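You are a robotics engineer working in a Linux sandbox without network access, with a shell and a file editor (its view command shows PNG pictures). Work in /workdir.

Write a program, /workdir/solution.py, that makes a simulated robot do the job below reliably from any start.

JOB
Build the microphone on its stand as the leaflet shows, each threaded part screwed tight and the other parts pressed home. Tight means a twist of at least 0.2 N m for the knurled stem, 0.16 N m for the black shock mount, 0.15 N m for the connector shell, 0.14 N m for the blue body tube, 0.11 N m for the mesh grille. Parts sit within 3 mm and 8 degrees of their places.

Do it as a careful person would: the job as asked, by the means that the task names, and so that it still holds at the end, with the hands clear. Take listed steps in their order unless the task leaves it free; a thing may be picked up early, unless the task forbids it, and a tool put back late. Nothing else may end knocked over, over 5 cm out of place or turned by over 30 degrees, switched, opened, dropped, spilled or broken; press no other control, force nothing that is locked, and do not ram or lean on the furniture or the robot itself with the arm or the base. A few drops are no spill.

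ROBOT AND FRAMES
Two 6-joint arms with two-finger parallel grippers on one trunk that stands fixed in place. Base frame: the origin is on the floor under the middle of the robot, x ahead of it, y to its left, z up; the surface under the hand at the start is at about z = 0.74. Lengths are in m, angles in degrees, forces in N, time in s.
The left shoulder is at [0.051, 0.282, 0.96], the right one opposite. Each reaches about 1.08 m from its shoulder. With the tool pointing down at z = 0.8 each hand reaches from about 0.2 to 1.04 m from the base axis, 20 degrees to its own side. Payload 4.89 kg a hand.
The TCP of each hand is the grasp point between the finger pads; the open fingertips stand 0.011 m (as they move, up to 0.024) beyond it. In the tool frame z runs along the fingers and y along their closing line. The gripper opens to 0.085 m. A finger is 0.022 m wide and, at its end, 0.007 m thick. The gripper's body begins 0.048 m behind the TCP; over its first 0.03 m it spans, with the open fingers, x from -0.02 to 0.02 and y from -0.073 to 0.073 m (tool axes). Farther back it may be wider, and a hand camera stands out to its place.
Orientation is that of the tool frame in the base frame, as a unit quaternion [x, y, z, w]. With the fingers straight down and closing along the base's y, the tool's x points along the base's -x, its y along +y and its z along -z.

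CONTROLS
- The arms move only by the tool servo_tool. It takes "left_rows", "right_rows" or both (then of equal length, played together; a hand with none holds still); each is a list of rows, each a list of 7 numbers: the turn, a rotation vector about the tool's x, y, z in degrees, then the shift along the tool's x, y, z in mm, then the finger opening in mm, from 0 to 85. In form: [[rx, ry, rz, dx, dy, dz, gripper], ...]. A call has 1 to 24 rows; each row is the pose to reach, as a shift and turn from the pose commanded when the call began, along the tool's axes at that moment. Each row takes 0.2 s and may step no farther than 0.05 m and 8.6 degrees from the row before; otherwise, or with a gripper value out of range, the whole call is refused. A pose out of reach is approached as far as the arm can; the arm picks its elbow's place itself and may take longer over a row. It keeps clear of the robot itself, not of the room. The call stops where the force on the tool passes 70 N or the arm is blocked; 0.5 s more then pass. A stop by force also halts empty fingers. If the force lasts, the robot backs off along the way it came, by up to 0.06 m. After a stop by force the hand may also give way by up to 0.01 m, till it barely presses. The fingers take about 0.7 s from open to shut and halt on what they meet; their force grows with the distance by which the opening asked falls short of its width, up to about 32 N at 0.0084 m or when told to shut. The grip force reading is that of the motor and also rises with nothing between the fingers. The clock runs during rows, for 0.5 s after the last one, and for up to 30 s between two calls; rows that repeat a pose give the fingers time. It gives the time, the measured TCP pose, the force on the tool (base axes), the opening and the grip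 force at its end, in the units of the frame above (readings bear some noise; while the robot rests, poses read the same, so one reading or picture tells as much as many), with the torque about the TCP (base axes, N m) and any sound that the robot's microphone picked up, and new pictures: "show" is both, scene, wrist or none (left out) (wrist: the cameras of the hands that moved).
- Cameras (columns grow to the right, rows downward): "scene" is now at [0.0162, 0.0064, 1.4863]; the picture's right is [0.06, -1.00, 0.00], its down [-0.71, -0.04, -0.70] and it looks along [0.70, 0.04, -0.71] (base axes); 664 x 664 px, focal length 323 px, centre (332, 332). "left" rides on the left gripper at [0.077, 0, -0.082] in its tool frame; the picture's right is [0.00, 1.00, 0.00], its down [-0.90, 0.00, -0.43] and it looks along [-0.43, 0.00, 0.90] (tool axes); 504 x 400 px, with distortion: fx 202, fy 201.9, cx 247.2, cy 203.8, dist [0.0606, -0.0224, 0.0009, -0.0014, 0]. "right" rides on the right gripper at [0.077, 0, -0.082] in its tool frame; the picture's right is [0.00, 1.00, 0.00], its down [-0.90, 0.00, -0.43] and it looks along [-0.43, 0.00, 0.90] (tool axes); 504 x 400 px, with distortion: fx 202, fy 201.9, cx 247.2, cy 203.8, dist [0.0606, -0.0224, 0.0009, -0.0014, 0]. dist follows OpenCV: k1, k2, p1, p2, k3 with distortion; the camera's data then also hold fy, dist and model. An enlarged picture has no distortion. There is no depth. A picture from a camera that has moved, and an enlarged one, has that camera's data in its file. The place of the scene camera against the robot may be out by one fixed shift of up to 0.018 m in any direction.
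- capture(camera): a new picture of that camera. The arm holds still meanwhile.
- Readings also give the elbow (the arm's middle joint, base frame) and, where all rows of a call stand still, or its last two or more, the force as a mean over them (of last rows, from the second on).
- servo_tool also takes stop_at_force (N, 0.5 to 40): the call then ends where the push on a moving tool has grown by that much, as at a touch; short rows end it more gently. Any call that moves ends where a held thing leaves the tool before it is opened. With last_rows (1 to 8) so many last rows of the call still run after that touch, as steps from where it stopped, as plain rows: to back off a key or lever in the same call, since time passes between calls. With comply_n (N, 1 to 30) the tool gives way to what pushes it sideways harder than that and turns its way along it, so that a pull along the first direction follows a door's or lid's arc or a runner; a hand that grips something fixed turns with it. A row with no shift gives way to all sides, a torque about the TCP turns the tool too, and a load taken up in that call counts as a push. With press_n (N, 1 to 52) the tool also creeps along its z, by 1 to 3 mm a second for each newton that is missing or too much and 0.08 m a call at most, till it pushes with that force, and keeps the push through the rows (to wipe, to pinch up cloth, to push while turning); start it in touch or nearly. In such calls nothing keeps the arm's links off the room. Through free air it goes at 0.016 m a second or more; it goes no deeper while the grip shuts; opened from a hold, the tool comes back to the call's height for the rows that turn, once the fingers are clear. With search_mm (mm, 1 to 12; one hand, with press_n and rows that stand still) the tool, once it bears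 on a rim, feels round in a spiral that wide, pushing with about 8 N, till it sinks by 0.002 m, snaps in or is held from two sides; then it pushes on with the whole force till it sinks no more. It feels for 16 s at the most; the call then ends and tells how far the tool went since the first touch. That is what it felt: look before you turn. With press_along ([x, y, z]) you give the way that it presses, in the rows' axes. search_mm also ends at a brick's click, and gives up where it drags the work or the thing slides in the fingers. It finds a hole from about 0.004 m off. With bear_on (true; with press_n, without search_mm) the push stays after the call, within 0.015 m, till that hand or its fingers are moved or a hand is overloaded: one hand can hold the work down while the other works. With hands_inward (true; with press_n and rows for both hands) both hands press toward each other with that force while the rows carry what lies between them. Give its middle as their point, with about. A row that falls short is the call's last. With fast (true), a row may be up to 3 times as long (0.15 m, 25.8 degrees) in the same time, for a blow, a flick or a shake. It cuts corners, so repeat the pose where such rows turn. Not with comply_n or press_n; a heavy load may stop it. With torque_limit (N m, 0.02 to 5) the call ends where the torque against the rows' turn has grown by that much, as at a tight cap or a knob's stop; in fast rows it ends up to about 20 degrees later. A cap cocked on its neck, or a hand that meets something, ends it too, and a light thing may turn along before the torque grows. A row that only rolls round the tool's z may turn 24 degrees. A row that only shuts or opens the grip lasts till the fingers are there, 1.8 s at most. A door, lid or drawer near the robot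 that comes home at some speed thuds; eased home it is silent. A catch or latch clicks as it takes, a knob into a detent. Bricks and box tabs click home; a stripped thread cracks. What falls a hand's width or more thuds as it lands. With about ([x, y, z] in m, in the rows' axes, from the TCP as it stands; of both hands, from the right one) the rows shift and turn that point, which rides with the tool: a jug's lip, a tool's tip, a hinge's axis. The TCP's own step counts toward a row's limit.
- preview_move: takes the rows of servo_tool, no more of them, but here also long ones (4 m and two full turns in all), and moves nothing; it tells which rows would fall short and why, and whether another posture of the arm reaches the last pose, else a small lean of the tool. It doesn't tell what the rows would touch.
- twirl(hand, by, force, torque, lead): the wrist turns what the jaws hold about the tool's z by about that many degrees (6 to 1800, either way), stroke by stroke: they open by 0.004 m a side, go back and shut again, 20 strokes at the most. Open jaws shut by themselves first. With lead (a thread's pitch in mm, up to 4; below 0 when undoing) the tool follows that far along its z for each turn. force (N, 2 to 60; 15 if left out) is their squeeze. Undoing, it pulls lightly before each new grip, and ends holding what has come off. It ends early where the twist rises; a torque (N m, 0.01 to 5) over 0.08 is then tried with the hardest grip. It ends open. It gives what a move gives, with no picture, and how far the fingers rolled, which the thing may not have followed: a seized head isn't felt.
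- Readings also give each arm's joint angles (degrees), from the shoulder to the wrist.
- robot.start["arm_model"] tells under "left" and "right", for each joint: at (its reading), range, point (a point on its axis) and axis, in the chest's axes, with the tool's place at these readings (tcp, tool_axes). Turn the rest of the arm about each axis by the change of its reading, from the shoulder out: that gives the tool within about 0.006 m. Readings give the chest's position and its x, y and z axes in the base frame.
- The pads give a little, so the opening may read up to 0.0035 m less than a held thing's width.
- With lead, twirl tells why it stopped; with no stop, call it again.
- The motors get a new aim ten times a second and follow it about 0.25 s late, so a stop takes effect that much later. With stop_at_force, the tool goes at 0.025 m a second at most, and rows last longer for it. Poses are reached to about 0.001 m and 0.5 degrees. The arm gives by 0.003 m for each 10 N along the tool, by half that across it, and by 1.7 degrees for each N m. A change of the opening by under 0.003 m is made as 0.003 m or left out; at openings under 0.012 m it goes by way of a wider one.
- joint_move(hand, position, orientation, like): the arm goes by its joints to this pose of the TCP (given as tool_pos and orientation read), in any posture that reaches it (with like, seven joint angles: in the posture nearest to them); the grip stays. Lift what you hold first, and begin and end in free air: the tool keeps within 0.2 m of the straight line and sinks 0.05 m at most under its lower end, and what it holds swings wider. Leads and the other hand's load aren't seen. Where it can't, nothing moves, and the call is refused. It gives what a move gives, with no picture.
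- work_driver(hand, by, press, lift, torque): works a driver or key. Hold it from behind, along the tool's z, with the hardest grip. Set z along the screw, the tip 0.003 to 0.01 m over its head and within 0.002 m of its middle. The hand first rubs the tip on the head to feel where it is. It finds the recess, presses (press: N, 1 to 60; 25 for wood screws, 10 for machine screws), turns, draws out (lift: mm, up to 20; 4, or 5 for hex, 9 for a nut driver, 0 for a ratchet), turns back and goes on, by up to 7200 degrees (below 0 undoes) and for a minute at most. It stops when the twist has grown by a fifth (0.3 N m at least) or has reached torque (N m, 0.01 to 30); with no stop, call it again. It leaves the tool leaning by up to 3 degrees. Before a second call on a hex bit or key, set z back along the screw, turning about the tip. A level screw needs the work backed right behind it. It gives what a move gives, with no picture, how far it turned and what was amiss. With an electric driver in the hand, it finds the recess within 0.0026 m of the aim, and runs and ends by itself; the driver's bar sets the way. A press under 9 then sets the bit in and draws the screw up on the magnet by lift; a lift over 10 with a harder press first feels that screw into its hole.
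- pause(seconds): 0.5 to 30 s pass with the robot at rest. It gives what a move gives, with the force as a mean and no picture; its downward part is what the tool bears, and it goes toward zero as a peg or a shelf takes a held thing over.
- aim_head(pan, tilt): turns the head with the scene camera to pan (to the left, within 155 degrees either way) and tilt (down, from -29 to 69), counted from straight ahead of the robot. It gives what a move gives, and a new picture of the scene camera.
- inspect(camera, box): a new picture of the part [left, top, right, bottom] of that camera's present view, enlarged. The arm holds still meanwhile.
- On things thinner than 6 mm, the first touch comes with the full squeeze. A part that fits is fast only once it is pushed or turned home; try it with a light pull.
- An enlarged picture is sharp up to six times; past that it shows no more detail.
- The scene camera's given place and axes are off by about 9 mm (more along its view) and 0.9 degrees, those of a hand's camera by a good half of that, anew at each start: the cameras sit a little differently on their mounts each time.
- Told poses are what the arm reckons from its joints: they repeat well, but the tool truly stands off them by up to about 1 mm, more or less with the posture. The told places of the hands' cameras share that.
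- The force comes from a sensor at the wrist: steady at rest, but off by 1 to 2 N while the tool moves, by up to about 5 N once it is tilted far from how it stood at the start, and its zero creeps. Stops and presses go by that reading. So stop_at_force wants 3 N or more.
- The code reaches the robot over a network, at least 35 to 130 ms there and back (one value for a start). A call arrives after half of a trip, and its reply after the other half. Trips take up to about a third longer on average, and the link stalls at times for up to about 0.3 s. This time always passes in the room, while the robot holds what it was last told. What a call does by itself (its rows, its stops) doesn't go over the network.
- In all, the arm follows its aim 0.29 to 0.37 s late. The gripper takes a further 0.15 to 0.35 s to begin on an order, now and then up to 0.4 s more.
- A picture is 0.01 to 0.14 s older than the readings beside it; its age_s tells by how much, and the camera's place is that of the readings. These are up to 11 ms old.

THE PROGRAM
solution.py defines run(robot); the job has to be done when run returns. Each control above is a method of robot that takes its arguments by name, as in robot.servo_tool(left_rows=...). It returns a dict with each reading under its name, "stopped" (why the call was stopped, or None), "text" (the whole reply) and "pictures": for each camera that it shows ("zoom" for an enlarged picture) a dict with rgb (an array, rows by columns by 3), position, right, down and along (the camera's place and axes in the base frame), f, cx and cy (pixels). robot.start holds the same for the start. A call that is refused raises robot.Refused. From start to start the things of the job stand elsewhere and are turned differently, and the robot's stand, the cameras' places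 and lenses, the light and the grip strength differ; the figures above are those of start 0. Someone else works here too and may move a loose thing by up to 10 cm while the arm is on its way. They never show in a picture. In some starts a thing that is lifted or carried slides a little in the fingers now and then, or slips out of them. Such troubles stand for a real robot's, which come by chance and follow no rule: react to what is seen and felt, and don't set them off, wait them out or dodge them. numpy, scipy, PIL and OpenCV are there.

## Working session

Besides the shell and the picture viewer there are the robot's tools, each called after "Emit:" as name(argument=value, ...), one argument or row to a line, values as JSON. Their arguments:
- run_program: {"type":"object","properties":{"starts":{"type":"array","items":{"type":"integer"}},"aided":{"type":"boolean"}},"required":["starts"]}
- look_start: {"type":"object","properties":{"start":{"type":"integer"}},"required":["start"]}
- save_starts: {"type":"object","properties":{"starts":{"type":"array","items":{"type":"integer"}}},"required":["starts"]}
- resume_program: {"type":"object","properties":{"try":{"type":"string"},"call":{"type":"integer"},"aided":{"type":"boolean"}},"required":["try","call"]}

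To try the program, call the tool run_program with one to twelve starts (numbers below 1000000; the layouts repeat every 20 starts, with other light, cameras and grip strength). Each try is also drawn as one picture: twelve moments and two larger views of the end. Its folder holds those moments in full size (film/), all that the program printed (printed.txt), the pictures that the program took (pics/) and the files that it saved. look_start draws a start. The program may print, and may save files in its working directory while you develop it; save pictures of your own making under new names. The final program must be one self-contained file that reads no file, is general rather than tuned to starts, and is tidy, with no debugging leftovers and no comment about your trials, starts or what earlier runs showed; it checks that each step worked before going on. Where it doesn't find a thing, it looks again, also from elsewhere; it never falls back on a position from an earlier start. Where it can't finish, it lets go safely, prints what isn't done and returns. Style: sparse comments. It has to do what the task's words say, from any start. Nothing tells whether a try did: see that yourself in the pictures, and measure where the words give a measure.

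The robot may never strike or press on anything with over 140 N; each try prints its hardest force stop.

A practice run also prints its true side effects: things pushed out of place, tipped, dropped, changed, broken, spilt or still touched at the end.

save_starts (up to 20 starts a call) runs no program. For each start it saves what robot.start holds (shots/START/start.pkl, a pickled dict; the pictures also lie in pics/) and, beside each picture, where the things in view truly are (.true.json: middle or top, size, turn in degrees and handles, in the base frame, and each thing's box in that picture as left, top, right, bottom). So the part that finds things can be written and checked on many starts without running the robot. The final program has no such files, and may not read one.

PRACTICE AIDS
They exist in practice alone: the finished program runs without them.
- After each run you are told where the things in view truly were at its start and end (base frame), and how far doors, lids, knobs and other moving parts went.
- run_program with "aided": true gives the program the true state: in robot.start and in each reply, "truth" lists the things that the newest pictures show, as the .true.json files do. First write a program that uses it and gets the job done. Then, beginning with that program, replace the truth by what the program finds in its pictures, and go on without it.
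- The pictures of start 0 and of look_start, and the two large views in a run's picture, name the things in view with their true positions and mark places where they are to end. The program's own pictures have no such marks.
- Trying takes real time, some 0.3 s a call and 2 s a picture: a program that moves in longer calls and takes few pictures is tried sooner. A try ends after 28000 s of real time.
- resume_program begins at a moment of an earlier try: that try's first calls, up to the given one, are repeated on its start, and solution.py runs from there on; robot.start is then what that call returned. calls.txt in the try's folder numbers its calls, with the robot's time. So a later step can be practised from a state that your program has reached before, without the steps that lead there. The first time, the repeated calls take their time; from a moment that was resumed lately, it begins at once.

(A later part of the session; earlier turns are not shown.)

```bash
cd /workdir; cat src/d_parts.py src/e_vision.py
```

```text
# ---------------------------------------------------------------- the things of the job

TABLE = 0.74
BOARD = TABLE + 0.012
BOARD_HALF = np.array([0.4, 0.265])
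HOLDER = np.array([300, -190])
SOCKET = 62
POP = "pop screen"
LEAFLET = pose([0, 0.141, 0.134], turn(EX, -30))

# Heights of the part's bottom over the board in mm: when home, when set on loosely, when it has surely entered,
# and when it misses and meets the rim. Then the grasp from above: closing line, width and fingertip height in mm.
# Then the push that gets it to enter and the one that gets it home (N), or the twist that makes it tight (N m).
Joint = namedtuple("Joint", "name seat rest inside rim line width tips nudge push twist keyed", defaults=(0, 0, 0, False))
JOINTS = [
    Joint("damper", 21, 21, 38, 41, None, 42, 1.8, nudge=8, push=14),
    Joint("stem", 30.5, 33.5, 38, 41, None, 26, 7, twist=0.42),
    Joint("mount", 58.7, 61.7, 65, 68, None, 55, 21, twist=0.45),
    Joint("shell", 74, 77, 86, 89, None, 48, 16, twist=0.5),
    Joint("transformer", 109.3, 117, 114, 117, None, 34, 3, nudge=20, push=26, keyed=True),
    Joint("circuit board", 125.7, 133, 130, 133, EY, 2, 35, nudge=20, push=26, keyed=True),
    Joint("tube", 102, 105, 106.8, 108.5, None, 47.8, 58, twist=0.36),
    Joint("deck", 183, 184.5, 186.5, 188.5, None, 22, 9.8, push=26),
    Joint("capsule", 203, 211, 208, 211, EY, 9, 18, nudge=13, push=20, keyed=True),
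    Joint("grille", 181.5, 184.5, 187.2, 192.3, None, 50.3, 45, twist=0.3),
    Joint(POP, 23, 24.5, 32, 35.7, EY, 11.6, 228, push=20, keyed=True),
]

# Mean and spread of red over blue, green over both, and brightness, as logarithms against the board's mat.
COLOURS = {
    "mat": ((0, 0, -0.05), (0.14, 0.05, 0.3)), "shade": ((-0.25, 0.06, -0.55), (0.16, 0.05, 0.3)),
    "wood": ((0.7, 0.02, 0), (0.2, 0.05, 0.35)),
    "black": ((-0.08, 0.08, -1.5), (0.22, 0.12, 0.5)), "dark": ((0, 0.14, -1.0), (0.22, 0.07, 0.45)),
    "steel": ((0.1, 0.05, -0.5), (0.33, 0.07, 0.45)), "cream": ((0.45, 0, 0.3), (0.22, 0.06, 0.4)),
    "gold": ((1.25, 0.29, -0.8), (0.45, 0.11, 0.5)), "copper": ((1.55, 0.06, -0.6), (0.5, 0.08, 0.45)),
    "red": ((1.5, -0.5, -0.7), (0.4, 0.12, 0.5)), "green": ((-0.1, 0.7, -0.7), (0.3, 0.22, 0.4)),
    "blue": ((-1.1, 0.06, -0.9), (0.3, 0.12, 0.35)),
}

PIECES = {
    "bench": [Box("mat", (794, 524, 1), (0, 0, -0.5)), Box("cream", (421, 3, 297), T=LEAFLET),
              Box("black", (24, 14, 15), (*HOLDER, 7.5)), rod("wood", 9, 0, 11, -270, -164),
              rod("wood", 6, 0, 10, 150, -15), rod("wood", 4, 0, 10, 142, -185), rod("wood", 4, 0, 10, 158, -185)],
    "foot": [Lathe("dark", (0, 0), (164, 0), (164, 15), (154, 21), (0, 21)), rod("steel", 8.7, 21, 41),
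             *slotted("dark", (24, 16, 15.2), (15, 6.6), (0, -SOCKET, 28.6))],
    "damper": [Lathe("red", (11.2, 0), (42, 0), (42, 9.2), (11.2, 9.2), (11.2, 0))],
    "stem": [Lathe("steel", (0, 12), (10.5, 12), (10.5, 0), (26, 0), (26, 27), (24.2, 28), (0, 28)),
             rod("steel", 9.3, 28, 38)],
    "mount": [Lathe("black", (0, 12), (55, 12), (55, 30.4), (49.5, 30.4), (49.5, 14.4), (0, 14.4)),
              Lathe("steel", (79, 10.5), (90.5, 10.5)), rod("black", 24, 0, 12)],
    "shell": [Lathe("steel", (0, 0), (48, 0), (48, 26.7), (45.7, 27.9), (0, 27.9)),
              Lathe("gold", (40.2, 27.9), (38.2, 35), (6, 35), (6, 42.8), (0, 42.8))],
    "transformer": [rod("copper", 34, 0, 15.4), *(rod("gold", 4, 15.4, 24.5, x) for x in (-8, 8))],
    "circuit board": [Box("dark", (28, 11, 10), (0, 0, 5)), Box("green", (30, 2, 39), (0, 0, 29.5)),
                      *(Box("red", (8.5, 3.5, 11), (7 * s, 2.75 * s, 20)) for s in (-1, 1)),
                      *(Box("dark", (9, 1.5, 8), (-6 * s, 1.75 * s, 20)) for s in (-1, 1))],
    "tube": [Lathe("blue", (41, 79), (41, 0), (47.8, 0), (47.8, 79), (43.7, 79)),
             Lathe("gold", (43.7, 79), (43.7, 86.8), (41, 86.8), (41, 79))],
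    "deck": [Lathe("cream", (0, 0), (40.3, 0), (40.3, 6), (44, 6), (44, 8.2), (22, 8.2), (22, 19.2), (0, 19.2)),
             rod("gold", 5.8, 19.2, 27)],
    "capsule": [rod("black", 14, 0, 11), Lathe("gold", (0, -4.5), (32, -4.5), (32, 4.5), (0, 4.5), T=facing(26)),
                *(Lathe("cream", (21.5, y), (26.5, y), T=facing(26)) for y in (-4.8, 4.8))],
    "grille": [Lathe("steel", (0, 70), (46, 70), (46, 0), (50.5, 0), (50.5, 13.6), (50.2, 71.5), (0, 71.5))],
    "blade": [Box("steel", (14, 5, 14), (0, 0, 7)), Box("black", (21, 12, 14), (0, 0, 21)), rod("black", 9.5, 28, 162)],
}
PIECES[POP] = PIECES["blade"] + [Lathe("black", (76, -5.8), (87.5, -5.8), (87.5, 5.8), (76, 5.8), (76, -5.8), T=facing(204)),
                                 Lathe("steel", (0, 0), (76, 0), T=facing(204))]

# Lines that help to tell a part, but are too dense to measure by.
MARKS = {"grille": [Lathe("steel", (50.4, z)) for z in np.arange(17, 70, 6.8)],
         "stem": [Line(26.2, angle, 2, 26) for angle in range(0, 360, 24)]}

# Parts that mirror their surroundings show less plainly than others, by so much.
FAINT = {"stem": 0.2, "grille": 0.1}

# For parts that look much the same end for end: the height of the body's middle, and edges of the upper end alone.
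ENDS = {"stem": (14, [rod("steel", 9.5, 30, 38)]), "grille": (35.75, [Lathe("steel", (50.4, z)) for z in range(60, 70)])}

# The angles from upright at which a part can rest (about its x; below zero, about its y), the likeliest first.
STANCES = {
    "foot": (0,), POP: (90, 98, 82, 74, 66, 58, 48, 38, 28),
    "damper": (0, 90), "tube": (90, 0, 180), "transformer": (0, 90, 149),
    "deck": (0, 134), "shell": (0, 90, 151), "circuit board": (92, 76, 0), "capsule": (95, 0, -75), "mount": (0, 180),
    "grille": (90, 0, 180), "stem": (90, 0),
}
# ---------------------------------------------------------------- seeing

BINS = 8
STILL = np.zeros((1, 3), np.float32)
FIXED = 1e-3
JITTER = (0.05, 0.05, 0.1, 0.01, 0.01, 0.02)


class Thing:
    """The pieces of a rigid thing, and its pose where that is known."""

    def __init__(self, name):
        self.name, self.T, self.hint, self.seen_by, self.moves = name, None, None, None, 0
        self.pieces, self.solids, self.refuted = [], [], []
        self.round = all(isinstance(p, Lathe) and np.allclose(p.T, np.eye(4)) for p in PIECES[name])
        self.add(name, np.eye(4))

    def add(self, name, T):
        self.pieces += [(piece, T @ piece.T) for piece in PIECES[name]]
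        self.solids += [solid.at(T @ piece.T) for piece in PIECES[name] for solid in piece.solids()]
        self.hull = np.vstack([apply(P, piece.hull()) for piece, P in self.pieces])
        self.middle = (self.hull.min(axis=0) + self.hull.max(axis=0)) / 2
        self.reach = norm(self.hull - self.middle).max()

    def distance(self, points):
        """How far points, given in its own frame, lie outside the thing."""
        return np.min([solid.distance(points) for solid in self.solids], axis=0)

    @cached_property
    def balls(self):
        """Balls that cover the thing's surface."""
        spans = [np.linspace(low, high, int((high - low) / 0.011) + 2)
                 for low, high in zip(self.hull.min(axis=0) + 2 * MM, self.hull.max(axis=0) - 2 * MM)]
        points = np.stack(np.meshgrid(*spans), axis=-1).reshape(-1, 3)
        points = points[np.abs(self.distance(points) + 3 * MM) < 7 * MM]
        return np.column_stack([points, np.full(len(points), 2.5 * MM)])

    def lose(self, why="is not where it was"):
        self.refuted.append(self.centre())
        self.T = None
        raise Trouble(f"the {self.name} {why}")

    def placed(self, T=None):
        T = self.T if T is None else T
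        return [(piece, T @ P) for piece, P in self.pieces]

    def centre(self, T=None):
        return apply(self.T if T is None else T, self.middle[None])[..., 0, :]

    @property
    def tilt(self):
        return angle_between(axis_of(self.T), EZ)

    def resting(self, tilt, yaws):
        """Poses that rest on the level z = 0, with the thing's middle over the origin."""
        R = turn(EZ, np.asarray(yaws, float)) @ turn(EX if tilt > 0 else EY, tilt)
        return pose(-(R @ self.middle) * [1, 1, 0] - EZ * (self.hull @ R[0, 2]).min(), R)

    def stances(self, tilts, step):
        spans = [360 if tilt % 180 or self.name == "foot" else 1 if self.round else 180 for tilt in tilts]
        return np.concatenate([self.resting(tilt, np.arange(0, span, step)) for tilt, span in zip(tilts, spans)])


class Eye:
    """A camera, with the pose by which it truly sits off its given place, and how it sees the mat's colour."""

    def __init__(self):
        self.fix, self.mat = np.eye(4), None


class View:
    """An undistorted picture, and the pieces of the robot that stand in it."""

    def __init__(self, picture, eye, blockers=()):
        axes = np.column_stack([picture[key] for key in ("right", "down", "along")])
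        self.told = pose(picture["position"], Rotation.from_matrix(axes).as_matrix())
        self.eye, self.blockers, self.jitter = eye, list(blockers), np.eye(4)
        self.f, self.c = picture["f"], np.array([picture["cx"], picture["cy"]]) - 0.5
        self.rgb = cv2.GaussianBlur(np.asarray(picture["rgb"], np.float32), (0, 0), 1.1)
        self.size = np.array(self.rgb.shape[1::-1])
        self.slopes = [cv2.Scharr(image, -1, *way, scale=1 / 32) for image in
                       (self.rgb, cv2.GaussianBlur(self.rgb, (0, 0), 3.5)) for way in ((1, 0), (0, 1))]
        self.noise = max(np.median(norm(self.slopes[0][::3, ::3])), 0.25)
        self._lines, self._maps = None, {}

    @property
    def T(self):
        return self.told @ self.eye.fix @ self.jitter

    def project(self, points):
        T = self.T
        q = (points - pos(T)) @ rot(T)
        return q[..., :2] / np.maximum(q[..., 2:], 1e-6) * self.f + self.c

    def rays(self, uv):
        return np.append((uv - self.c) / self.f, np.ones_like(uv[..., :1]), axis=-1) @ rot(self.T).T

    def shows(self, points, margin=3):
        uv = self.project(points)
        return np.all((uv > margin) & (uv < self.size - 1 - margin), axis=-1)

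    def sees(self, points, others):
        eye = pos(self.T)
        return self.shows(points) & (first_hit(self.blockers + others, eye, points - eye)[0] > 1)

    def pixel(self, point):
        """The width that a pixel covers at a point."""
        return max((point - pos(self.T)) @ axis_of(self.T), 0.02) / self.f

    def edges(self, thing, T, spacing, others=(), sources=None):
        """The thing's edge points that nothing hides, their normals in the picture, and how many there could be."""
        eye, placed = pos(self.T), thing.placed(T)
        sources = sources or placed
        found = [piece.edges((eye - pos(P)) @ rot(P), spacing) for piece, P in sources]
        points = np.vstack([apply(P, e[:, :3]) for e, (_, P) in zip(found, sources)])
        ways = np.vstack([e[:, 3:] @ rot(P).T for e, (_, P) in zip(found, sources)])
        along = (self.project(points + ways * 1e-4) - self.project(points)) * 1e4
        rays = points - eye
        own = first_hit(placed, eye, rays)[0] > 1 - 0.4 * MM / norm(rays)
        own &= norm(along) * norm(rays) / self.f > 0.3
        seen = own & (first_hit(others, eye, rays)[0] > 1 - 0.4 * MM / norm(rays))
        return points[seen], unit(along[seen])[:, ::-1] * [1, -1], own.sum()

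    def surface(self, thing, T, count=9):
        """Points spread over the side of the thing that faces the camera, and the map of each one's colour."""
        uv, placed = self.project(apply(T, thing.hull)), thing.placed(T)
        s = (np.arange(count) + 0.5) / count
        rays = self.rays(uv.min(axis=0) + np.ptp(uv, axis=0) * np.stack(np.meshgrid(s, s), -1).reshape(-1, 2))
        t, which = first_hit(placed, pos(self.T), rays)
        colours = np.array([BINS + 1 + list(COLOURS).index(piece.colour) for piece, _ in placed])
        return pos(self.T) + rays[which >= 0] * t[which >= 0, None], colours[which[which >= 0]]

    def sharpness(self, slopes, nx, ny):
        """The slope along a direction, and from 0 to 1 how much sharper it is than shading and noise."""
        def size(i, x, y):
            g = slopes[i] * x + slopes[i + 1] * y
            return np.sqrt(np.einsum("...i,...i", g, g))
        across = size(0, nx, ny)
        sharp = np.maximum(across - 0.7 * size(0, -ny, nx) - size(2, nx, ny) - 0.7 * self.noise, 0)
        return across, sharp / (sharp + 1.5 * self.noise)

    def maps(self, cell):
        """Evidence for an edge in each direction, in any, and for each colour, in cells of so many pixels."""
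        if self._lines is None:
            angles = np.arange(BINS, dtype=np.float32) * np.float32(np.pi / BINS)
            self._lines = [self.sharpness(self.slopes, np.cos(a), np.sin(a))[1] for a in angles]
        mat = self.eye.mat
        if (key := (cell, mat is None)) not in self._maps:
            maps = np.array([cv2.dilate(m, np.ones((cell | 1,) * 2))[::cell, ::cell] for m in self._lines])
            clutter = maps.mean(axis=0)
            grain = np.percentile(ndimage.uniform_filter(clutter, 5), 30)
            maps = [*(maps - grain - 0.14), clutter - grain]
            if mat is not None:
                r, g, b = np.moveaxis(np.log((self.rgb[::cell, ::cell] + 8) / (mat + 8)), -1, 0)
                shade = np.dstack([r - b, g - (r + b) / 2, (r + g + b) / 3])
                cost = np.array([np.sum(((shade - mean) / spread) ** 2 + 2 * np.log(spread), -1)
                                 for mean, spread in COLOURS.values()])
                maps += list(np.exp((cost.min(axis=0) - cost) / 4) - 0.5)
            maps = self._maps[key] = np.array(maps, np.float32)
            maps[:, [0, -1]] = maps[:, :, [0, -1]] = 0
        return self._maps[key]

    def lookup(self, cell, layers, points, shifts=STILL):
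        """The mean of the maps at the points, for each shift along the camera's axes."""
        maps, T = self.maps(cell), self.T
        q = ((points - pos(T)) @ rot(T)).astype(np.float32)
        scale = np.float32(self.f / cell) / np.maximum(q[:, 2] + shifts[:, 2:], np.float32(0.01))
        u, v = (np.clip((q[:, i] + shifts[:, i:i + 1]) * scale + np.float32(self.c[i] / cell + 0.5),
                        0, maps.shape[2 - i] - 1).astype(np.int32) for i in (0, 1))
        index = (layers.astype(np.int32) * maps.shape[1] + v) * maps.shape[2] + u
        return maps.take(index).sum(axis=1) / max(len(points), 1)

    def halo(self, thing, T, cell):
        """Points that the picture shows just outside the thing's outline."""
        uv, ways = self.project(apply(T, thing.hull)), turn(EZ, np.arange(0, 360, 15.0))[:, :2, 0]
        outline, px = uv[(uv @ ways.T).argmax(axis=0)], self.pixel(thing.centre(T))
        uv = [outline + s * (np.roll(outline, -1, axis=0) - outline) + ways * (cell + margin * MM / px)
              for s, margin in ((0, 2), (0.5, 2), (0.25, 5), (0.75, 5), (0, 8), (0.5, 8))]
        return pos(self.T) + self.rays(np.vstack(uv)) * px * self.f

    def evidence(self, thing, T, cell, shifts=STILL, others=(), grain=9, loose=False):
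        """How much the picture speaks for the thing at a pose. A loose thing should have plain ground round it."""
        sources = thing.placed(T) + [(mark, T) for mark in MARKS.get(thing.name, [])]
        points, normals, count = self.edges(thing, T, thing.reach / grain, others, sources)
        share, eye = min(1, len(normals) / (0.5 * count + 1)), pos(self.T)
        score = share * self.lookup(cell, direction_bin(normals), points, shifts)
        if self.eye.mat is not None:
            points, colours = self.surface(thing, T, grain)
            seen = first_hit(others, eye, points - eye)[0] > 1
            score += share * (1.5 if loose else 0.7) * self.lookup(cell, colours[seen], points[seen], shifts)
            if loose:
                halo = self.halo(thing, T, cell)
                halo = halo[np.isinf(first_hit(others, eye, halo - eye)[0])]
                score -= 2.5 * self.lookup(cell, np.full(len(halo), BINS), halo, shifts) + 0.65
                score -= 0.8 * self.lookup(cell, np.resize(colours, len(halo)), halo, shifts)
        return score

    def imprint(self, thing, T):
        """Points along the thing's edges in its own frame, their normals in the picture, and the slopes there."""
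        points, normals, _ = self.edges(thing, T, MM, self.blockers)
        across = normals @ rot(self.T)[:, :2].T
        points, normals = np.vstack([points + across * side * 0.7 * MM for side in (-1, 0, 1)]), np.tile(normals, (3, 1))
        shown = self.shows(points, 8)
        return apply(inv(T), points[shown]), normals[shown], self.slopes_at(points[None, shown], normals[shown])[0]

    def slopes_at(self, points, normals):
        uv = self.project(points).astype(np.float32)
        return sum(cv2.remap(self.slopes[2 + i], uv, None, cv2.INTER_LINEAR) * normals[:, i, None] for i in (0, 1))

    def likeness(self, imprint, poses):
        """For each pose of a thing, how much the picture is like an imprint taken earlier: 1 at the most."""
        points, normals, old = imprint
        new = self.slopes_at(apply(poses, points), normals)
        alike = 2 * np.sum(old * new, -1) / (np.sum(old * old + new * new, -1) + self.noise ** 2)
        return np.maximum(alike, -0.5 * alike).mean(axis=-1)

    def peaks(self, uv, normals, span):
        """Offsets and weights of the edges that cross each normal within a span of pixels."""
        d = np.arange(-span - 1, span + 2)
        line = uv[:, None] + normals[:, None] * d[:, None]
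        lines = [(line + normals[:, None, ::-1] * [side, -side]).astype(np.float32) for side in (-2, 0, 2)]
        slopes = [sum(cv2.remap(slope, at, None, cv2.INTER_LINEAR) for at in lines) / 3 for slope in self.slopes]
        across, sharp = self.sharpness(slopes, normals[:, 0, None, None], normals[:, 1, None, None])
        a, b, c = across[:, :-2], across[:, 1:-1], across[:, 2:]
        offsets = d[1:-1] + np.clip((c - a) / np.maximum(4 * b - 2 * a - 2 * c, 1e-6), -0.5, 0.5)
        return offsets, sharp[:, 1:-1] * (b > a) * (b >= c)


def direction_bin(normals):
    return np.round(heading(normals) * BINS / 180).astype(int) % BINS


def grid(half_x, half_y, step):
    x, y = (np.arange(-round(half / step), round(half / step) + 1) * step for half in (half_x, half_y))
    return np.stack(np.meshgrid(x, y, [0.0]), axis=-1).reshape(-1, 3)


def rate(view, thing, starts, places, step, others=(), grain=9, loose=False):
    """The evidence for the thing in each start pose, shifted to each place."""
    scores = np.full((len(starts), len(places)), -2.0 * loose, np.float32)
    centres = places + thing.centre(starts).mean(axis=0)
    shown = np.flatnonzero(view.shows(centres) | (not loose))
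    if len(shown):
        width = 0.4 * norm(centres[shown].mean(axis=0) - pos(view.T))
        patches = np.round((centres[shown] - centres[shown].mean(axis=0))[:, :2] / width)
        for patch in np.unique(patches, axis=0):
            members = shown[np.all(patches == patch, axis=1)]
            middle = places[members].mean(axis=0)
            cell = max(1, round(step / view.pixel(centres[members].mean(axis=0))))
            shifts = ((places[members] - middle) @ rot(view.T)).astype(np.float32)
            for i, start in enumerate(starts):
                scores[i, members] = view.evidence(thing, shifted(start, middle), cell, shifts, others, grain, loose)
    return scores


def search(views, thing, starts, places, step, others=(), grain=12):
    """Puts the thing at the start pose and place with the most evidence in all views."""
    scores = sum(rate(view, thing, starts, places, step, view.blockers + list(others), grain) for view in views)
    i, j = np.unravel_index(scores.argmax(), scores.shape)
    thing.T = shifted(starts[i], places[j])
    return scores[i, j] / len(views)


def choose(views, thing, poses, marks, others=()):
    """Puts the thing at that one of the poses for which the given edges show best."""
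    scores = np.zeros(len(poses))
    for view in views:
        cell = max(2, round(MM / view.pixel(thing.centre())))
        for i, T in enumerate(poses):
            points, normals, _ = view.edges(thing, T, MM, view.blockers + list(others), [(mark, T) for mark in marks])
            scores[i] += view.lookup(cell, direction_bin(normals), points)[0] * len(points)
    thing.T = poses[scores.argmax()]


def fit(views, thing, play, span=2 * MM, others=(), eye_play=None, about=None):
    """Moves a thing, and with eye_play the camera too, until its edges lie on those of the pictures.

    play gives the expected shifts (mm) and turns (degrees) along the axes of the pose about.
    Returns how well the edges match in each view, from 0 to 1."""
    sigma = np.concatenate([play, eye_play or [FIXED] * 6] + [JITTER] * len(views))
    sigma *= np.tile(np.repeat([MM, np.pi / 180], 3), len(views) + 2)
    total, start, fix = np.zeros(len(sigma)), thing.T, views[0].eye.fix
    about = pose(thing.centre()) if about is None else about
    for reach in (span, span / 2, 0, 0):
        rows = []
        for i, view in enumerate(views):
            px = view.pixel(thing.centre())
            points, normals, _ = view.edges(thing, thing.T, max(5 * px, min(thing.reach / 45, 12 * px)), view.blockers + list(others))
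            inside = view.shows(points, 5)
            points, normals = points[inside], normals[inside]
            q = (points - pos(view.T)) @ rot(view.T)
            m = np.column_stack([normals, -np.sum(normals * q[:, :2], 1) / q[:, 2]]) * view.f / q[:, 2:]
            push = m @ rot(view.T).T
            J = np.zeros((len(points), len(sigma)))
            J[:, :6] = np.hstack([push @ rot(about), np.cross(points - pos(about), push) @ rot(about)])
            J[:, 6:12] = J[:, 12 + 6 * i:18 + 6 * i] = -np.hstack([m, np.cross(q, m)])
            rows.append((view, points, normals, J, max(reach / px, 3)))
        counts = np.array([len(row[1]) for row in rows])
        if counts.min() < 10:
            match = np.zeros(counts.sum())
            break
        widest = int(max(row[4] for row in rows) + 1)
        offsets, weights = map(np.vstack, zip(*(v.peaks(v.project(p), n, widest) for v, p, n, _, _ in rows)))
        J = np.vstack([row[3] for row in rows]) * sigma
        spread = np.repeat([row[4] / 2 for row in rows], counts)[:, None]
        x = np.zeros(len(sigma))
        for shrink in np.geomspace(1, 0.55, 8):
            near = weights * np.exp(-0.5 * ((offsets - (J @ x)[:, None]) / (spread * shrink)) ** 2)
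            share = near / (near.sum(axis=1, keepdims=True) + 0.25) / 4
            x = np.linalg.solve(J.T @ (J * share.sum(axis=1)[:, None]) + np.eye(len(x)),
                                J.T @ np.sum(share * offsets, axis=1) - total)
        match = (weights * np.exp(-0.5 * ((offsets - (J @ x)[:, None]) / 1.5) ** 2)).max(axis=1)
        total += x
        step = total * sigma
        thing.T = about @ twist(step[:6]) @ inv(about) @ start
        if eye_play:
            views[0].eye.fix = fix @ twist(step[6:12])
        for i, view in enumerate(views):
            view.jitter = twist(step[12 + 6 * i:18 + 6 * i])
    for view in views:
        view.jitter = np.eye(4)
    return np.array([part.sum() / max(len(part), 10) for part in np.split(match, np.cumsum(counts)[:-1])])
```

```bash
cd /workdir; cat src/f_hand.py
```

```text
# ---------------------------------------------------------------- moving a hand

SKIN = 3 * MM


class Hand:
    """One arm: its readings, the pose last commanded, what it holds, and moves that keep clear of the room."""

    def __init__(self, robot, name, world):
        self.robot, self.name, self.world, self.reply = robot, name, world, robot.start
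        self.chain = Chain(robot.start["arm_model"][name], np.array(robot.start["chest position"]))
        self.home = pose(PARKED * self.chain.mirror, DOWN)
        centres, radii = self.chain.balls(self.chain.inverse(self.home)[0])
        self.parked = np.column_stack([np.vstack([centres, apply(self.home, HAND_OUTLINE[:, :3])]),
                                       np.append(radii, HAND_OUTLINE[:, 3])])
        self.eye = Eye()
        self.aim, self.opening = self.pose, min(self.width, WIDEST)
        self.held = self.hold = self.imprint = self.down = self.other = None
        self.shunned = np.zeros((0, 4, 4))

    def read(self, key):
        return np.array(self.reply[f"{self.name}_{key}"])

    @property
    def pose(self):
        return pose(self.read("tool_pos"), Rotation.from_quat(self.read("orientation")).as_matrix())

    @property
    def width(self):
        return float(self.read("width"))

    @property
    def load(self):
        if self.held is None:
            return np.zeros((0, 4))
        return np.column_stack([apply(self.hold, self.held.balls[:, :3]), self.held.balls[:, 3]])

    def clearance(self, T, opening=None, ignore=(), margin=12 * MM):
        """For each pose the least distance to anything; below zero where it can't be taken."""
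        opening = self.opening if opening is None else opening
        q, slack = self.chain.inverse(T)
        room = np.minimum(slack * 0.01, self.world.height(apply(T, finger_corners(opening)), 0.7 * MM).min(axis=-1))
        solids, arm = self.world.solids(ignore), self.other.parked
        for balls, share in ((hand_balls(opening), 0.25), (None, 1), (np.vstack([finger_balls(opening), self.load]), 0)):
            ok = np.flatnonzero(room > -0.02)
            if len(ok):
                centres, radii = self.chain.balls(q[ok]) if balls is None else (apply(T[ok], balls[:, :3]), balls[:, 3])
                room[ok] = np.minimum(room[ok], self._room(centres, radii + share * margin, solids, arm))
        return room

    def _room(self, centres, radii, solids, arm):
        room = self.world.height(centres, radii).min(axis=-1)
        low, high = centres.min(axis=1) - radii.max(), centres.max(axis=1) + radii.max()

        def near(point, reach):
            return np.flatnonzero(norm(np.maximum(0, np.maximum(low - point, point - high))) < reach + 0.02)

        for solid in solids:
            if len(k := near(pos(solid.T), norm(solid.half))):
                room[k] = np.minimum(room[k], (solid.distance(centres[k]) - radii - SKIN).min(axis=-1))
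        for ball in arm:
            if len(k := near(ball[:3], ball[3] + 0.01)):
                room[k] = np.minimum(room[k], (norm(centres[k] - ball[:3]) - radii - ball[3] - 0.01).min(axis=-1))
        return np.minimum(room, 0.02)

    def effort(self, T):
        """How far the joints have to turn to reach each pose, in half turns."""
        return np.abs(self.chain.inverse(T)[0] - self.chain.inverse(self.aim)[0]).max(axis=-1) / 180

    def distrust(self, T):
        """How often something has gone wrong near each pose."""
        distance, angle = gap(T[:, None], self.shunned)
        return np.sum(np.exp(-(distance / 0.04) ** 2 - (angle / 25) ** 2), axis=-1)

    def fail(self, why):
        self.shunned = np.concatenate([self.shunned, self.aim[None]])
        self.aim = self.pose
        raise Trouble(why)

    def _arc(self, A, B):
        qa, qb = self.chain.inverse(A)[0], self.chain.inverse(B)[0]
        n = int(max(np.abs(qb - qa).max() / 2.5, gap(A, B)[0] / 0.01)) + 1
        path = self.chain.forward(qa + (qb - qa) * np.arange(1, n + 1)[:, None] / n)
        path[-1] = B
        return path

    @staticmethod
    def _line(A, B):
        distance, angle = gap(A, B)
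        return between(A, B, int(max(distance / 0.01, angle / 2.5)) + 1)

    def _roll(self, A, B):
        """The straight way with the last joint turning the way round that keeps it off its limits."""
        arc = self._arc(A, B)
        return pose(pos(between(A, B, len(arc))), rot(arc))

    def _routes(self, A, B, detours):
        yield [self._roll(A, B)]
        top = max(pos(A)[2], pos(B)[2])
        for rise in (0.0, 0.03, 0.06, 0.1, 0.15, 0.22, 0.3):
            for back_a, back_b in ((0, 0), (0.06, 0), (0, 0.06), (0.06, 0.06), (0.12, 0.12)):
                a, b = A @ pose([0, 0, -back_a]), B @ pose([0, 0, -back_b])
                a2, b2 = (shifted(T, EZ * max(0, top + rise - pos(T)[2])) for T in (a, b))
                yield [self._line(A, a), self._line(a, a2), self._roll(a2, b2), self._line(b2, b), self._line(b, B)]
        rng = np.random.default_rng(0)
        for _ in range(detours):
            a, b = (shifted(T, rng.normal(0, 0.05, 3) + EZ * rng.uniform(0.02, 0.25)) for T in (A, B))
            via = pose((pos(a) + pos(b)) / 2 + rng.normal(0, 0.08, 3) + EZ * 0.1, turn(EZ, rng.uniform(-90, 90)) @ DOWN)
            yield [self._line(A, a), self._arc(a, via), self._arc(via, b), self._line(b, B)]

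    def route(self, B, narrow=True):
        """The legs of a free way to B, or None. Near its ends a way needs no more room than they have."""
        ends = np.stack([self.aim, B])
        rooms = self.clearance(ends)
        for margin, detours in ((0.014, 20), (0.002, 200))[:(rooms[1] > -0.012) * (1 + narrow)]:
            for legs in self._routes(*ends, detours):
                path = np.concatenate(legs)
                wanted = np.full(len(path), margin)
                for T, room in zip(ends, rooms):
                    distance, angle = gap(path, T)
                    wanted = np.minimum(wanted, room - 2 * MM + 7 * margin * (distance + angle * MM))
                jumps = np.abs(np.diff(self.chain.inverse(np.concatenate([ends[:1], path]))[0], axis=0))
                if jumps.max() < 25 and all(np.all(self.clearance(path[k]) >= wanted[k])
                                            for k in (slice(None, None, 5), slice(None))):
                    return legs
        return None

    def park(self):
        if gap(self.aim, self.home)[0] > 0.01:
            self._go(self.home)

    def travel(self, T, opening=None):
        """Goes to a pose by a free way. Only one hand at a time leaves its parking place."""
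        self.other.park()
        self.opening = self.opening if opening is None else opening
        self._go(T)

    def _go(self, T):
        legs = self.route(T)
        if legs is None:
            raise Trouble(f"the {self.name} hand has no free way")
        path = []
        for leg in legs:
            paces = np.cumsum(np.where(self.clearance(leg) < 0.012, 0.6, 0.33 if self.held else 0.25)[::-1])[::-1]
            path += list(leg[np.diff(np.ceil(paces), append=0) != 0])
        self.follow(path)

    def line(self, T, step=0.02):
        self.follow(between(self.aim, T, int(gap(self.aim, T)[0] / step) + 1))

    def follow(self, path):
        """Plays poses in free air, cut into steps that the controller accepts."""
        steps, last = [], self.aim
        for T in path:
            distance, angle = gap(last, T)
            if distance > 1e-5 or angle > 0.01:
                steps += list(between(last, T, int(max(distance / 0.045, angle / 8.2)) + 1))
            last = T
        for i in range(0, len(steps), 20):
            if self.servo(steps[i:i + 20]):
                self.fail(f"the {self.name} hand was stopped: {self.reply['stopped']}")
            distance, angle = gap(self.pose, self.aim)
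            if distance > 0.01 or angle > 5:
                self.fail(f"the {self.name} hand fell short")

    def servo(self, poses, **options):
        """One call of the controller; tells whether it was stopped."""
        local = inv(self.aim) @ np.array(poses)
        rows = np.column_stack([rotvec(rot(local)), pos(local) / MM, np.full(len(local), self.opening / MM)])
        try:
            self.reply = self.robot.servo_tool(**{f"{self.name}_rows": rows.tolist()}, **options)
        except self.robot.Refused as refusal:
            self.fail(f"a move of the {self.name} hand was refused: {refusal}")
        stopped = self.reply["stopped"]
        self.aim = self.pose if stopped or "press_n" in options else poses[-1]
        if self.held and stopped and "left the tool" in stopped:
            name, self.held.hint, self.held = self.held.name, pos(self.aim), None
            self.fail(f"the {name} slipped out of the fingers")
        return bool(stopped)

    def twirl(self, degrees, lead):
        """Turns what is between the fingers until it resists; returns the angle turned and whether it resisted."""
        self.reply = self.robot.twirl(hand=self.name, by=degrees, force=10, torque=0.08, lead=lead)
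        self.aim, self.opening, stopped = self.pose, min(self.width, WIDEST), self.reply["stopped"]
        if stopped and "twist" not in stopped:
            self.fail(f"the {self.name} hand could not turn the part: {stopped}")
        return abs(self.reply["fingers rolled"]), bool(stopped)

    def rest(self, seconds=0.5):
        self.reply = self.robot.pause(seconds=seconds)

    def settle(self, T):
        """Goes straight to a pose in free air, and takes out the drift between command and reading."""
        self.line(T, 0.01)
        self.rest()
        error = pos(self.pose) - pos(T)
        self.aim = pose(pos(T) + error * (0.5 if norm(error) < MM else 1), rot(self.pose))
        self.servo([T])

    def touch(self, way, step, force=4.0):
        """Shifts by a vector until the tool meets something, and tells whether it did."""
        start, count = self.aim, int(norm(way) / step) + 1
        path = between(start, shifted(start, way), count)
        for i in range(0, count, 24):
            if self.servo(path[i:i + 24], stop_at_force=force):
                if "commanded pose now lies on the row" in self.reply["stopped"]:
                    self.aim = shifted(start, unit(way) * ((pos(self.pose) - pos(start)) @ unit(way)))
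                return True
        return False

    def feel(self, T, step, force=5.0):
        """Goes straight to a pose, and tells whether something in the way stopped it twice at one place."""
        last = None
        for _ in range(4):
            if not self.touch(pos(T) - pos(self.aim), step, force):
                return False
            if last is not None and norm(pos(self.pose) - last) < 1.5 * MM:
                break
            last, step = pos(self.pose), min(step, MM)
        return True

    def press(self, force, rows=7):
        """Pushes straight down and eases off again; tells whether something was heard to snap in."""
        snapped = False
        for push, count in ((force, rows), (2, 6)):
            self.servo([self.aim] * count, press_n=push, press_along=(-EZ @ rot(self.aim)).tolist())
            snapped |= self.heard("snap")
        return snapped

    def heard(self, sound):
        return any(line.startswith("heard") and sound in line for line in self.reply["text"].splitlines())

    def grip(self, opening):
        self.opening = float(np.clip(opening, 0, WIDEST))
        self.servo([self.aim])

    def picture(self, point, radius):
        """An enlarged view of a ball round a point."""
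        self.rest()
        tool, lens = self.pose, self.robot.start["pictures"][self.name]
        x, y, z = apply(inv(tool @ CAMERA @ self.eye.fix), point[None])[0]
        r2 = (x * x + y * y) / z ** 2
        middle = np.array([x, y]) / z * (1 + lens["dist"][0] * r2 + lens["dist"][1] * r2 ** 2) * lens["f"]
        size = np.array(lens["rgb"].shape[1::-1])
        half = np.clip(lens["f"] * radius / z * (1 + r2 / 2) / size[1], 1 / 12, 1 / 2) * size
        middle = np.clip(middle + [lens["cx"], lens["cy"]], half, size - half)
        reply = self.robot.inspect(camera=self.name, box=np.r_[middle - half, middle + half].astype(int).tolist())
        return View(reply["pictures"]["zoom"], self.eye, [(piece, tool) for piece in finger_pieces(self.width)])
```

```bash
cd /workdir; cat src/g_world.py
```

```text
# ---------------------------------------------------------------- the bench and what lies on it

TRUNK = [Solid(pose([-0.05, 0, 0.4]), [0.26, 0.6, 0.4]), Solid(pose([-0.02, 0, 1.2]), [0.04, 0.4]),
         Solid(pose([-0.02, 0, 1.5]), [0.08, 0.06])]
SURROUNDINGS = [Solid(pose([0, 0.57, 0.5]), [2, 0.1, 1]), Solid(pose([1.17, 0, 0.5]), [0.1, 2, 1]),
                Solid(pose([-1.03, 0.1, 0]), [0.4, 0.4, 0.12])]
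FLAT = [3, 3, FIXED, FIXED, FIXED, 5]
STEP = 4 * MM
LIKELY, SURE, PLAIN = 0.3, 0.7, 1.1
PATIENCE = 400


class World:
    """Keeps the pose of every thing, and finds it out with the cameras."""

    def __init__(self, robot):
        self.robot, self.scene = robot, Eye()
        self.things = {name: Thing(name) for name in STANCES}
        self.bench, self.stack = Thing("bench"), self.things["foot"]
        left, right = self.hands = [Hand(robot, name, self) for name in ("left", "right")]
        left.other, right.other = right, left

    def known(self, ignore=()):
        return [thing for thing in self.things.values() if thing.T is not None and thing not in ignore]

    def missing(self):
        return [thing for thing in self.things.values()
                if thing.T is None and all(hand.held is not thing for hand in self.hands)]

    def placed(self, *ignore):
        return self.bench.placed()[1:] + [piece for thing in self.known(ignore) for piece in thing.placed()]

    def solids(self, ignore=()):
        return (TRUNK + [solid.at(self.bench.T) for solid in SURROUNDINGS + self.bench.solids[1:]]
                + [solid.at(thing.T) for thing in self.known(ignore) for solid in thing.solids])

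    def distance(self, points, ignore=()):
        return np.min([solid.distance(points) for solid in self.solids(ignore)], axis=0)

    def height(self, points, radii=0.0):
        """How far balls stay above the board or the table."""
        local = np.abs((points - pos(self.bench.T)) @ rot(self.bench.T))
        beyond = np.maximum(local[..., 0] - BOARD_HALF[0], local[..., 1] - BOARD_HALF[1])
        return points[..., 2] - radii - np.where(beyond < radii + 4 * MM, BOARD, TABLE)

    def below(self, points):
        return points - np.multiply.outer(self.height(points), EZ)

    def runway(self, thing):
        """How far a part could roll or creep before it tips over the board's edge."""
        if thing is self.stack or self.on_stack(thing):
            return np.inf
        inside = BOARD_HALF - np.abs(apply(inv(self.bench.T), thing.centre()[None])[0, :2])
        if not thing.round or abs(thing.tilt - 90) > 20:
            return inside[1] + 0.02
        return np.min(inside / np.maximum(np.abs(unit(np.cross(axis_of(thing.T), EZ) @ rot(self.bench.T))[:2]), 0.5))

    def hands_for(self, point, first=None):
        return sorted(self.hands, key=lambda hand: (hand is not first, -point[1] * hand.chain.mirror[1]))

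    def begin(self):
        for hand in self.hands:
            hand.follow([shifted(hand.aim, EZ * 0.06), hand.home])
        self.find_bench()
        tiles = self.tiles()
        self.find_in_holder(tiles)
        self.stack.T = self.find(tiles, self.stack, STANCES["foot"], self.places())[1]
        if self.stack.T is None:
            raise Trouble("the foot is not on the bench")
        wide = [self.calibrate(hand) for hand in self.hands]
        for span in (0.04, 0.02, 0.008, 0.004):
            fit(wide, self.bench, [20, 20, FIXED, FIXED, FIXED, 1.5], span, self.placed()[len(self.bench.pieces) - 1:])
        both = Thing("bench")
        both.T = self.bench.T
        both.add("foot", inv(self.bench.T) @ self.stack.T)
        for span, play in ((0.05, 12), (0.025, 8), (0.008, 5), (0.003, 3)):
            fit(tiles, both, [FIXED] * 6, span, eye_play=[play] * 3 + [play / 10] * 3)
        self.things[POP].T = None
        self.find_rest(tiles)

    def find_bench(self):
        starts = pose([0, 0, BOARD], turn(EZ, np.arange(-114, -65, 2.0)))
        for pan in (None, 0, 20, -20):
            reply = self.robot.capture(camera="scene") if pan is None else self.robot.aim_head(pan=pan, tilt=50)
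            view = View(reply["pictures"]["scene"], self.scene)
            if search([view], self.bench, starts, grid(0.35, 0.35, 0.008) + [0.7, 0, 0], 0.008, grain=40) > 0.25:
                for span in (0.015, 0.006):
                    fit([view], self.bench, [15, 15, FIXED, FIXED, FIXED, 2], span, eye_play=[0.1, 0.1, 8, 1, 1, 1])
                return self.learn_mat(view)
        raise Trouble("the work board is not in sight")

    def learn_mat(self, view):
        points = apply(self.bench.T, grid(*(BOARD_HALF - 0.04), 0.01))
        u, v = view.project(points[view.sees(points, self.placed())]).astype(int).T
        view.eye.mat = np.median(view.rgb[v, u], axis=0)

    def calibrate(self, hand):
        """Learns from views of the foot how a hand's camera truly sits; returns a wide view of the bench."""
        foot, others = self.stack, self.placed(self.stack)
        views = self.look(hand, foot.centre(), 0.135, 4, 0.11, foot) + self.look(hand, foot.centre(), 0.12, 2, 0.22, foot)
        hand.eye.fix, start, places = np.eye(4), foot.T, []
        for view in views[:4]:
            search([view], foot, start[None], grid(0.06, 0.06, STEP), STEP, others, grain=20)
            places.append(pos(foot.T))
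        foot.T = pose(np.mean(places, axis=0), rot(start))
        for span in (0.016, 0.008, 0.003, 0.002, 0.001):
            if span == 0.002:
                self.find_socket(views)
            match = fit(views, foot, [8, 8, FIXED, FIXED, FIXED, 2], span, others, eye_play=[4, 4, 5, 0.6, 0.6, 0.6])
        if np.median(match) < 0.3:
            raise Trouble(f"the {hand.name} camera doesn't make out the foot")
        wide = hand.picture(foot.centre(), 1.0)
        self.learn_mat(wide)
        return wide

    def find_socket(self, views):
        poses = self.stack.T @ pose(R=turn(EZ, np.arange(0, 360, 2.0)))
        choose(views, self.stack, poses, PIECES["foot"][2:], self.placed(self.stack))

    def places(self):
        return self.below(apply(self.bench.T, grid(0.48, 0.285, STEP)))

    def tiles(self):
        """Enlarged views from the head that together cover the bench."""
        for hand in self.hands:
            hand.park()
        whole, tiles = View(self.robot.capture(camera="scene")["pictures"]["scene"], self.scene), []
        for x in (-0.32, 0, 0.32):
            for y in (-0.17, 0.11):
                uv = whole.project(apply(self.bench.T, Box("mat", (420, 350, 60), (x / MM, y / MM, 30)).hull()))
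                middle, half = (uv.min(axis=0) + uv.max(axis=0)) / 2, max(np.ptp(uv, axis=0).max() / 2, 55)
                box = np.clip(np.r_[middle - half, middle + half], 0, np.tile(whole.size, 2)).astype(int)
                tiles.append(View(self.robot.inspect(camera="scene", box=box.tolist())["pictures"]["zoom"], self.scene))
        return tiles

    def survey(self):
        """Finds anew every thing that isn't held; what the head can't see is taken to be where it was."""
        tiles = self.tiles()
        for thing in self.things.values():
            thing.seen_by = None
        for thing in [thing for thing in self.known() if not self.still_there(tiles, thing)]:
            thing.T, thing.hint = None, thing.centre()
        self.find_rest(tiles)

    def still_there(self, tiles, thing):
        view, others, T = facing_view(tiles, thing.centre()), self.placed(thing), thing.T
        if self.on_stack(thing) or view.sees(view.surface(thing, T)[0], others).mean() < 0.4:
            return True
        search([view], thing, T[None], grid(0.006, 0.006, 2 * MM), 2 * MM, others)
        there = self.rating([view], thing, fit([view], thing, FLAT, 2 * MM, others)) > LIKELY
        thing.T = T
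        return there

    def on_stack(self, thing):
        stack = self.stack
        return thing is not stack and stack.T is not None and stack.distance(pos(inv(stack.T) @ thing.T)) < 0.012 < (
            self.height(pos(thing.T)))

    def find_rest(self, tiles):
        """Finds what is missing; the hands look where the head is unsure, then where it can't see, then all over."""
        places = self.places()
        local = apply(inv(self.bench.T), places)
        likely = np.where((np.abs(local[:, 0]) < BOARD_HALF[0]) & (local[:, 1] < 0.08), 1.0, 0.05)
        unvisited, end = np.ones(len(places), bool), time.process_time() + PATIENCE
        for count in range(30):
            if count < 10 and (count == 0 or all(thing.hint is None for thing in self.missing())):
                self.find_all(tiles, places[unvisited], SURE)
            if not self.missing() or time.process_time() > end:
                return
            if hinted := next((thing for thing in self.missing() if thing.hint is not None), None):
                point, hinted.hint = self.below(hinted.hint), None
            else:
                seen = np.any([self.shown(tile, places) for tile in tiles], axis=0)
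                weights = likely * unvisited * np.where(seen, 0.03, 1) * (self.distance(places + EZ * 0.01) > 0.01)
                weights = weights.reshape(-1, len(np.unique(local[:, 0].round(4))))
                point = places[ndimage.gaussian_filter(weights, 0.03 / STEP).argmax()]
            unvisited &= norm(places - point) > 0.03
            try:
                views = self.look(self.hands_for(point)[0], point + EZ * 0.015, 0.13, 1, 0.15)
            except Trouble:
                continue
            self.find_all(views, places, LIKELY)
            unvisited &= ~self.shown(views[0], places, 0.035)

    def shown(self, view, places, margin=0.015):
        others = self.placed()
        return np.all([view.sees(places + EZ * 0.015 + way * margin, others) for way in (EX, -EX, EY, -EY)], axis=0)

    def find_all(self, views, places, least):
        """Plain finds count at once, weaker ones where nothing else lies, and the weakest are kept as hints."""
        if self.things[POP] in self.missing():
            self.find_in_holder(views)
        for kinds in (slice(0, 1), slice(1, None)):
            finds = [(*self.find(views, thing, STANCES[thing.name][kinds], places), thing)
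                     for thing in self.missing() if STANCES[thing.name][kinds]]
            for rating, T, thing in sorted(finds, key=lambda find: -find[0]):
                if thing.T is None and T is not None and self.has_room(thing, thing.centre(T)):
                    thing.T, thing.hint = (T, None) if rating >= least else (None, thing.centre(T))

    def has_room(self, thing, centres):
        return self.distance(centres) > 0.35 * np.ptp(thing.hull, axis=0).min()

    def holder(self):
        return self.bench.T @ pose([*HOLDER * MM, 2 * MM])

    def find_in_holder(self, views):
        pop = self.things[POP]
        pop.T = self.holder()
        view, others = facing_view(views, pop.centre()), self.placed(pop)
        search([view], pop, pop.T[None], grid(0.016, 0.016, 2 * MM), 2 * MM, others)
        if self.rating([view], pop, fit([view], pop, FLAT, 4 * MM, others)) < LIKELY:
            pop.T = None

    def find(self, views, thing, tilts, places):
        """Searches the places for a thing, each in the view that shows it best; returns the best rating and pose."""
        others, starts = self.placed(), thing.stances(tilts, 12)
        lift = thing.centre(starts).mean(axis=0)
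        places = places[self.has_room(thing, places + lift)]
        owners = np.abs([view.project(places + lift) / view.size - 0.5 for view in views]).max(axis=-1).argmin(axis=0)
        scores = np.full(len(places), -2.0)
        for k, view in enumerate(views):
            own = np.flatnonzero(owners == k)
            own = own[np.isinf(first_hit(view.blockers + others, pos(view.T), places[own] + lift - pos(view.T))[0])]
            scores[own] = rate(view, thing, starts, places[own], STEP, loose=True).max(axis=0)
        best, found = LIKELY, None
        for _ in range(8):
            j = scores.argmax()
            if scores[j] < -0.6 or best > PLAIN:
                break
            scores[norm(places - places[j]) < 0.012] = -2
            rating = self.locate([views[owners[j]]], thing, tilts, places[j], max(0.006, thing.reach / 10))
            rating -= 0.15 * sum(norm(thing.centre() - place) < 0.015 for place in thing.refuted)
            if rating > best:
                best, found = rating, thing.T
        thing.T, thing.hint = (found, None) if best > PLAIN else (None, thing.hint)
        return best, found

    def locate(self, views, thing, tilts, place, half):
        """Fits a resting thing near a place; returns how well it fits."""
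        others = self.placed(thing)
        search(views, thing, thing.stances(tilts, 6), place + grid(half, half, 2 * MM), 2 * MM, others)
        fit(views, thing, FLAT, 3 * MM, others)
        if thing.name in ENDS and abs(thing.tilt - 90) < 20:
            middle, marks = ENDS[thing.name]
            choose(views, thing, [thing.T, thing.T @ pose([0, 0, 2 * middle * MM], turn(EY, 180))], marks, others)
        return self.rating(views, thing, fit(views, thing, FLAT, 1.5 * MM, others))

    def rating(self, views, thing, match):
        """Under 0.3 by chance, and about 1 or more where a loose thing is plainly at its pose."""
        others, centre = self.placed(thing), thing.centre()
        evidence = [view.evidence(thing, thing.T, max(2, round(MM / view.pixel(centre))), STILL,
                                  view.blockers + others, 16, loose=True) for view in views]
        return np.mean(evidence) + np.mean(match) + FAINT.get(thing.name, 0)

    def look(self, hand, point, radius, count=2, distance=0.07, thing=None):
        """Views of a point from different sides, with the tool as upright and near as may be."""
        leans = [(0, EX)] + [(lean, turn(EZ, bearing)[0]) for lean in (20, 40) for bearing in range(0, 360, 45)]
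        R = np.concatenate([turn(axis, lean) @ turn(EZ, np.arange(0, 360, 30.0)) @ DOWN for lean, axis in leans])
        aims = [(x, 0, distance + more) for x in (0, 0.06) for more in (0, 0.035, 0.08, 0.14)]
        poses = np.concatenate([pose(point - R @ aim, R) for aim in aims])
        costs = np.repeat([10 * x + 12 * (z - distance) for x, _, z in aims], len(R))
        costs = costs + angle_between(axis_of(poses), -EZ) / 15
        eyes, others = pos(poses @ CAMERA), self.placed(thing)
        for offset in 0.3 * min(radius, 0.05) * np.array([EX, -EX, EY, -EY]):
            costs += first_hit(others, point + offset, eyes - point - offset)[0] < 1
        if thing is not None:
            costs += 4 * (first_hit(thing.placed(), point, eyes - point)[0] < 1) * (thing.distance(
                apply(inv(thing.T), point[None]))[0] > 0)
        views, hand.opening = [], WIDEST
        for _ in range(count):
            total = costs + 0.3 * hand.effort(poses) + 3 * hand.distrust(poses)
            for view in views:
                total += 3 * np.exp(-(angle_between(eyes - point, pos(view.T) - point) / 32) ** 2)
            T = next((T for T in free_poses(hand, poses[np.argsort(total)], 0.012) if hand.route(T)), None)
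            if T is None:
                raise Trouble(f"the {hand.name} hand has no place to look from")
            hand.travel(T)
            views.append(hand.picture(point, radius))
        return views

    def sight(self, hand, thing):
        """Measures a loose part from close by."""
        before, centre, tilt = thing.T, thing.centre(), thing.tilt
        views = self.look(hand, centre, thing.reach + 0.02, 2, max(thing.reach, 0.05) + centre[2] - BOARD, thing)
        stances, finds = STANCES[thing.name], [(LIKELY, None)]
        for tilts in ([stance for stance in stances if abs(abs(stance) - tilt) < 25] or stances, stances):
            rating = self.locate(views, thing, tilts, self.below(centre), 0.018)
            finds.append((rating, thing.T))
            for span in (6 * MM, 3 * MM, 1.5 * MM):
                match = fit(views, thing, [3, 3, 3, 6, 6, 3], span, self.placed(thing))
            if gap(finds[-1][1], thing.T)[1] > 3:
                finds.append((self.rating(views, thing, match) - 0.1, thing.T))
            if rating > SURE:
                break
        thing.T, thing.seen_by = max(finds, key=lambda find: find[0])[1], hand
        if thing.T is None:
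            thing.T = before
            thing.lose()

    def sight_foot(self, hand):
        """Measures where the foot stands and how it is turned."""
        foot = pos(self.stack.T) + EZ * 0.02
        views = self.look(hand, foot, 0.11, 2, 0.09 + 0.5 * self.stack.hull[:, 2].max())
        self.sight_stack(hand, views, 0.014)
        self.find_socket(views)
        fit(views, self.stack, FLAT, 2 * MM, self.placed(self.stack))

    def sight_stack(self, hand, views, half=0.008):
        stack, others = self.stack, self.placed(self.stack)
        search(views, stack, stack.T[None], grid(half, half, 2 * MM), 2 * MM, others, grain=30)
        for span in (3 * MM, 1.5 * MM):
            match = fit(views, stack, [3, 3, FIXED, FIXED, FIXED, 1], span, others)
        if np.mean(match) < 0.25:
            stack.lose()
        stack.seen_by = hand


def facing_view(views, point):
    return min(views, key=lambda view: np.abs(view.project(point) / view.size - 0.5).max())


def free_poses(hand, poses, room):
    for i in range(0, len(poses), 100):
        yield from poses[i:i + 100][hand.clearance(poses[i:i + 100]) > room]
```

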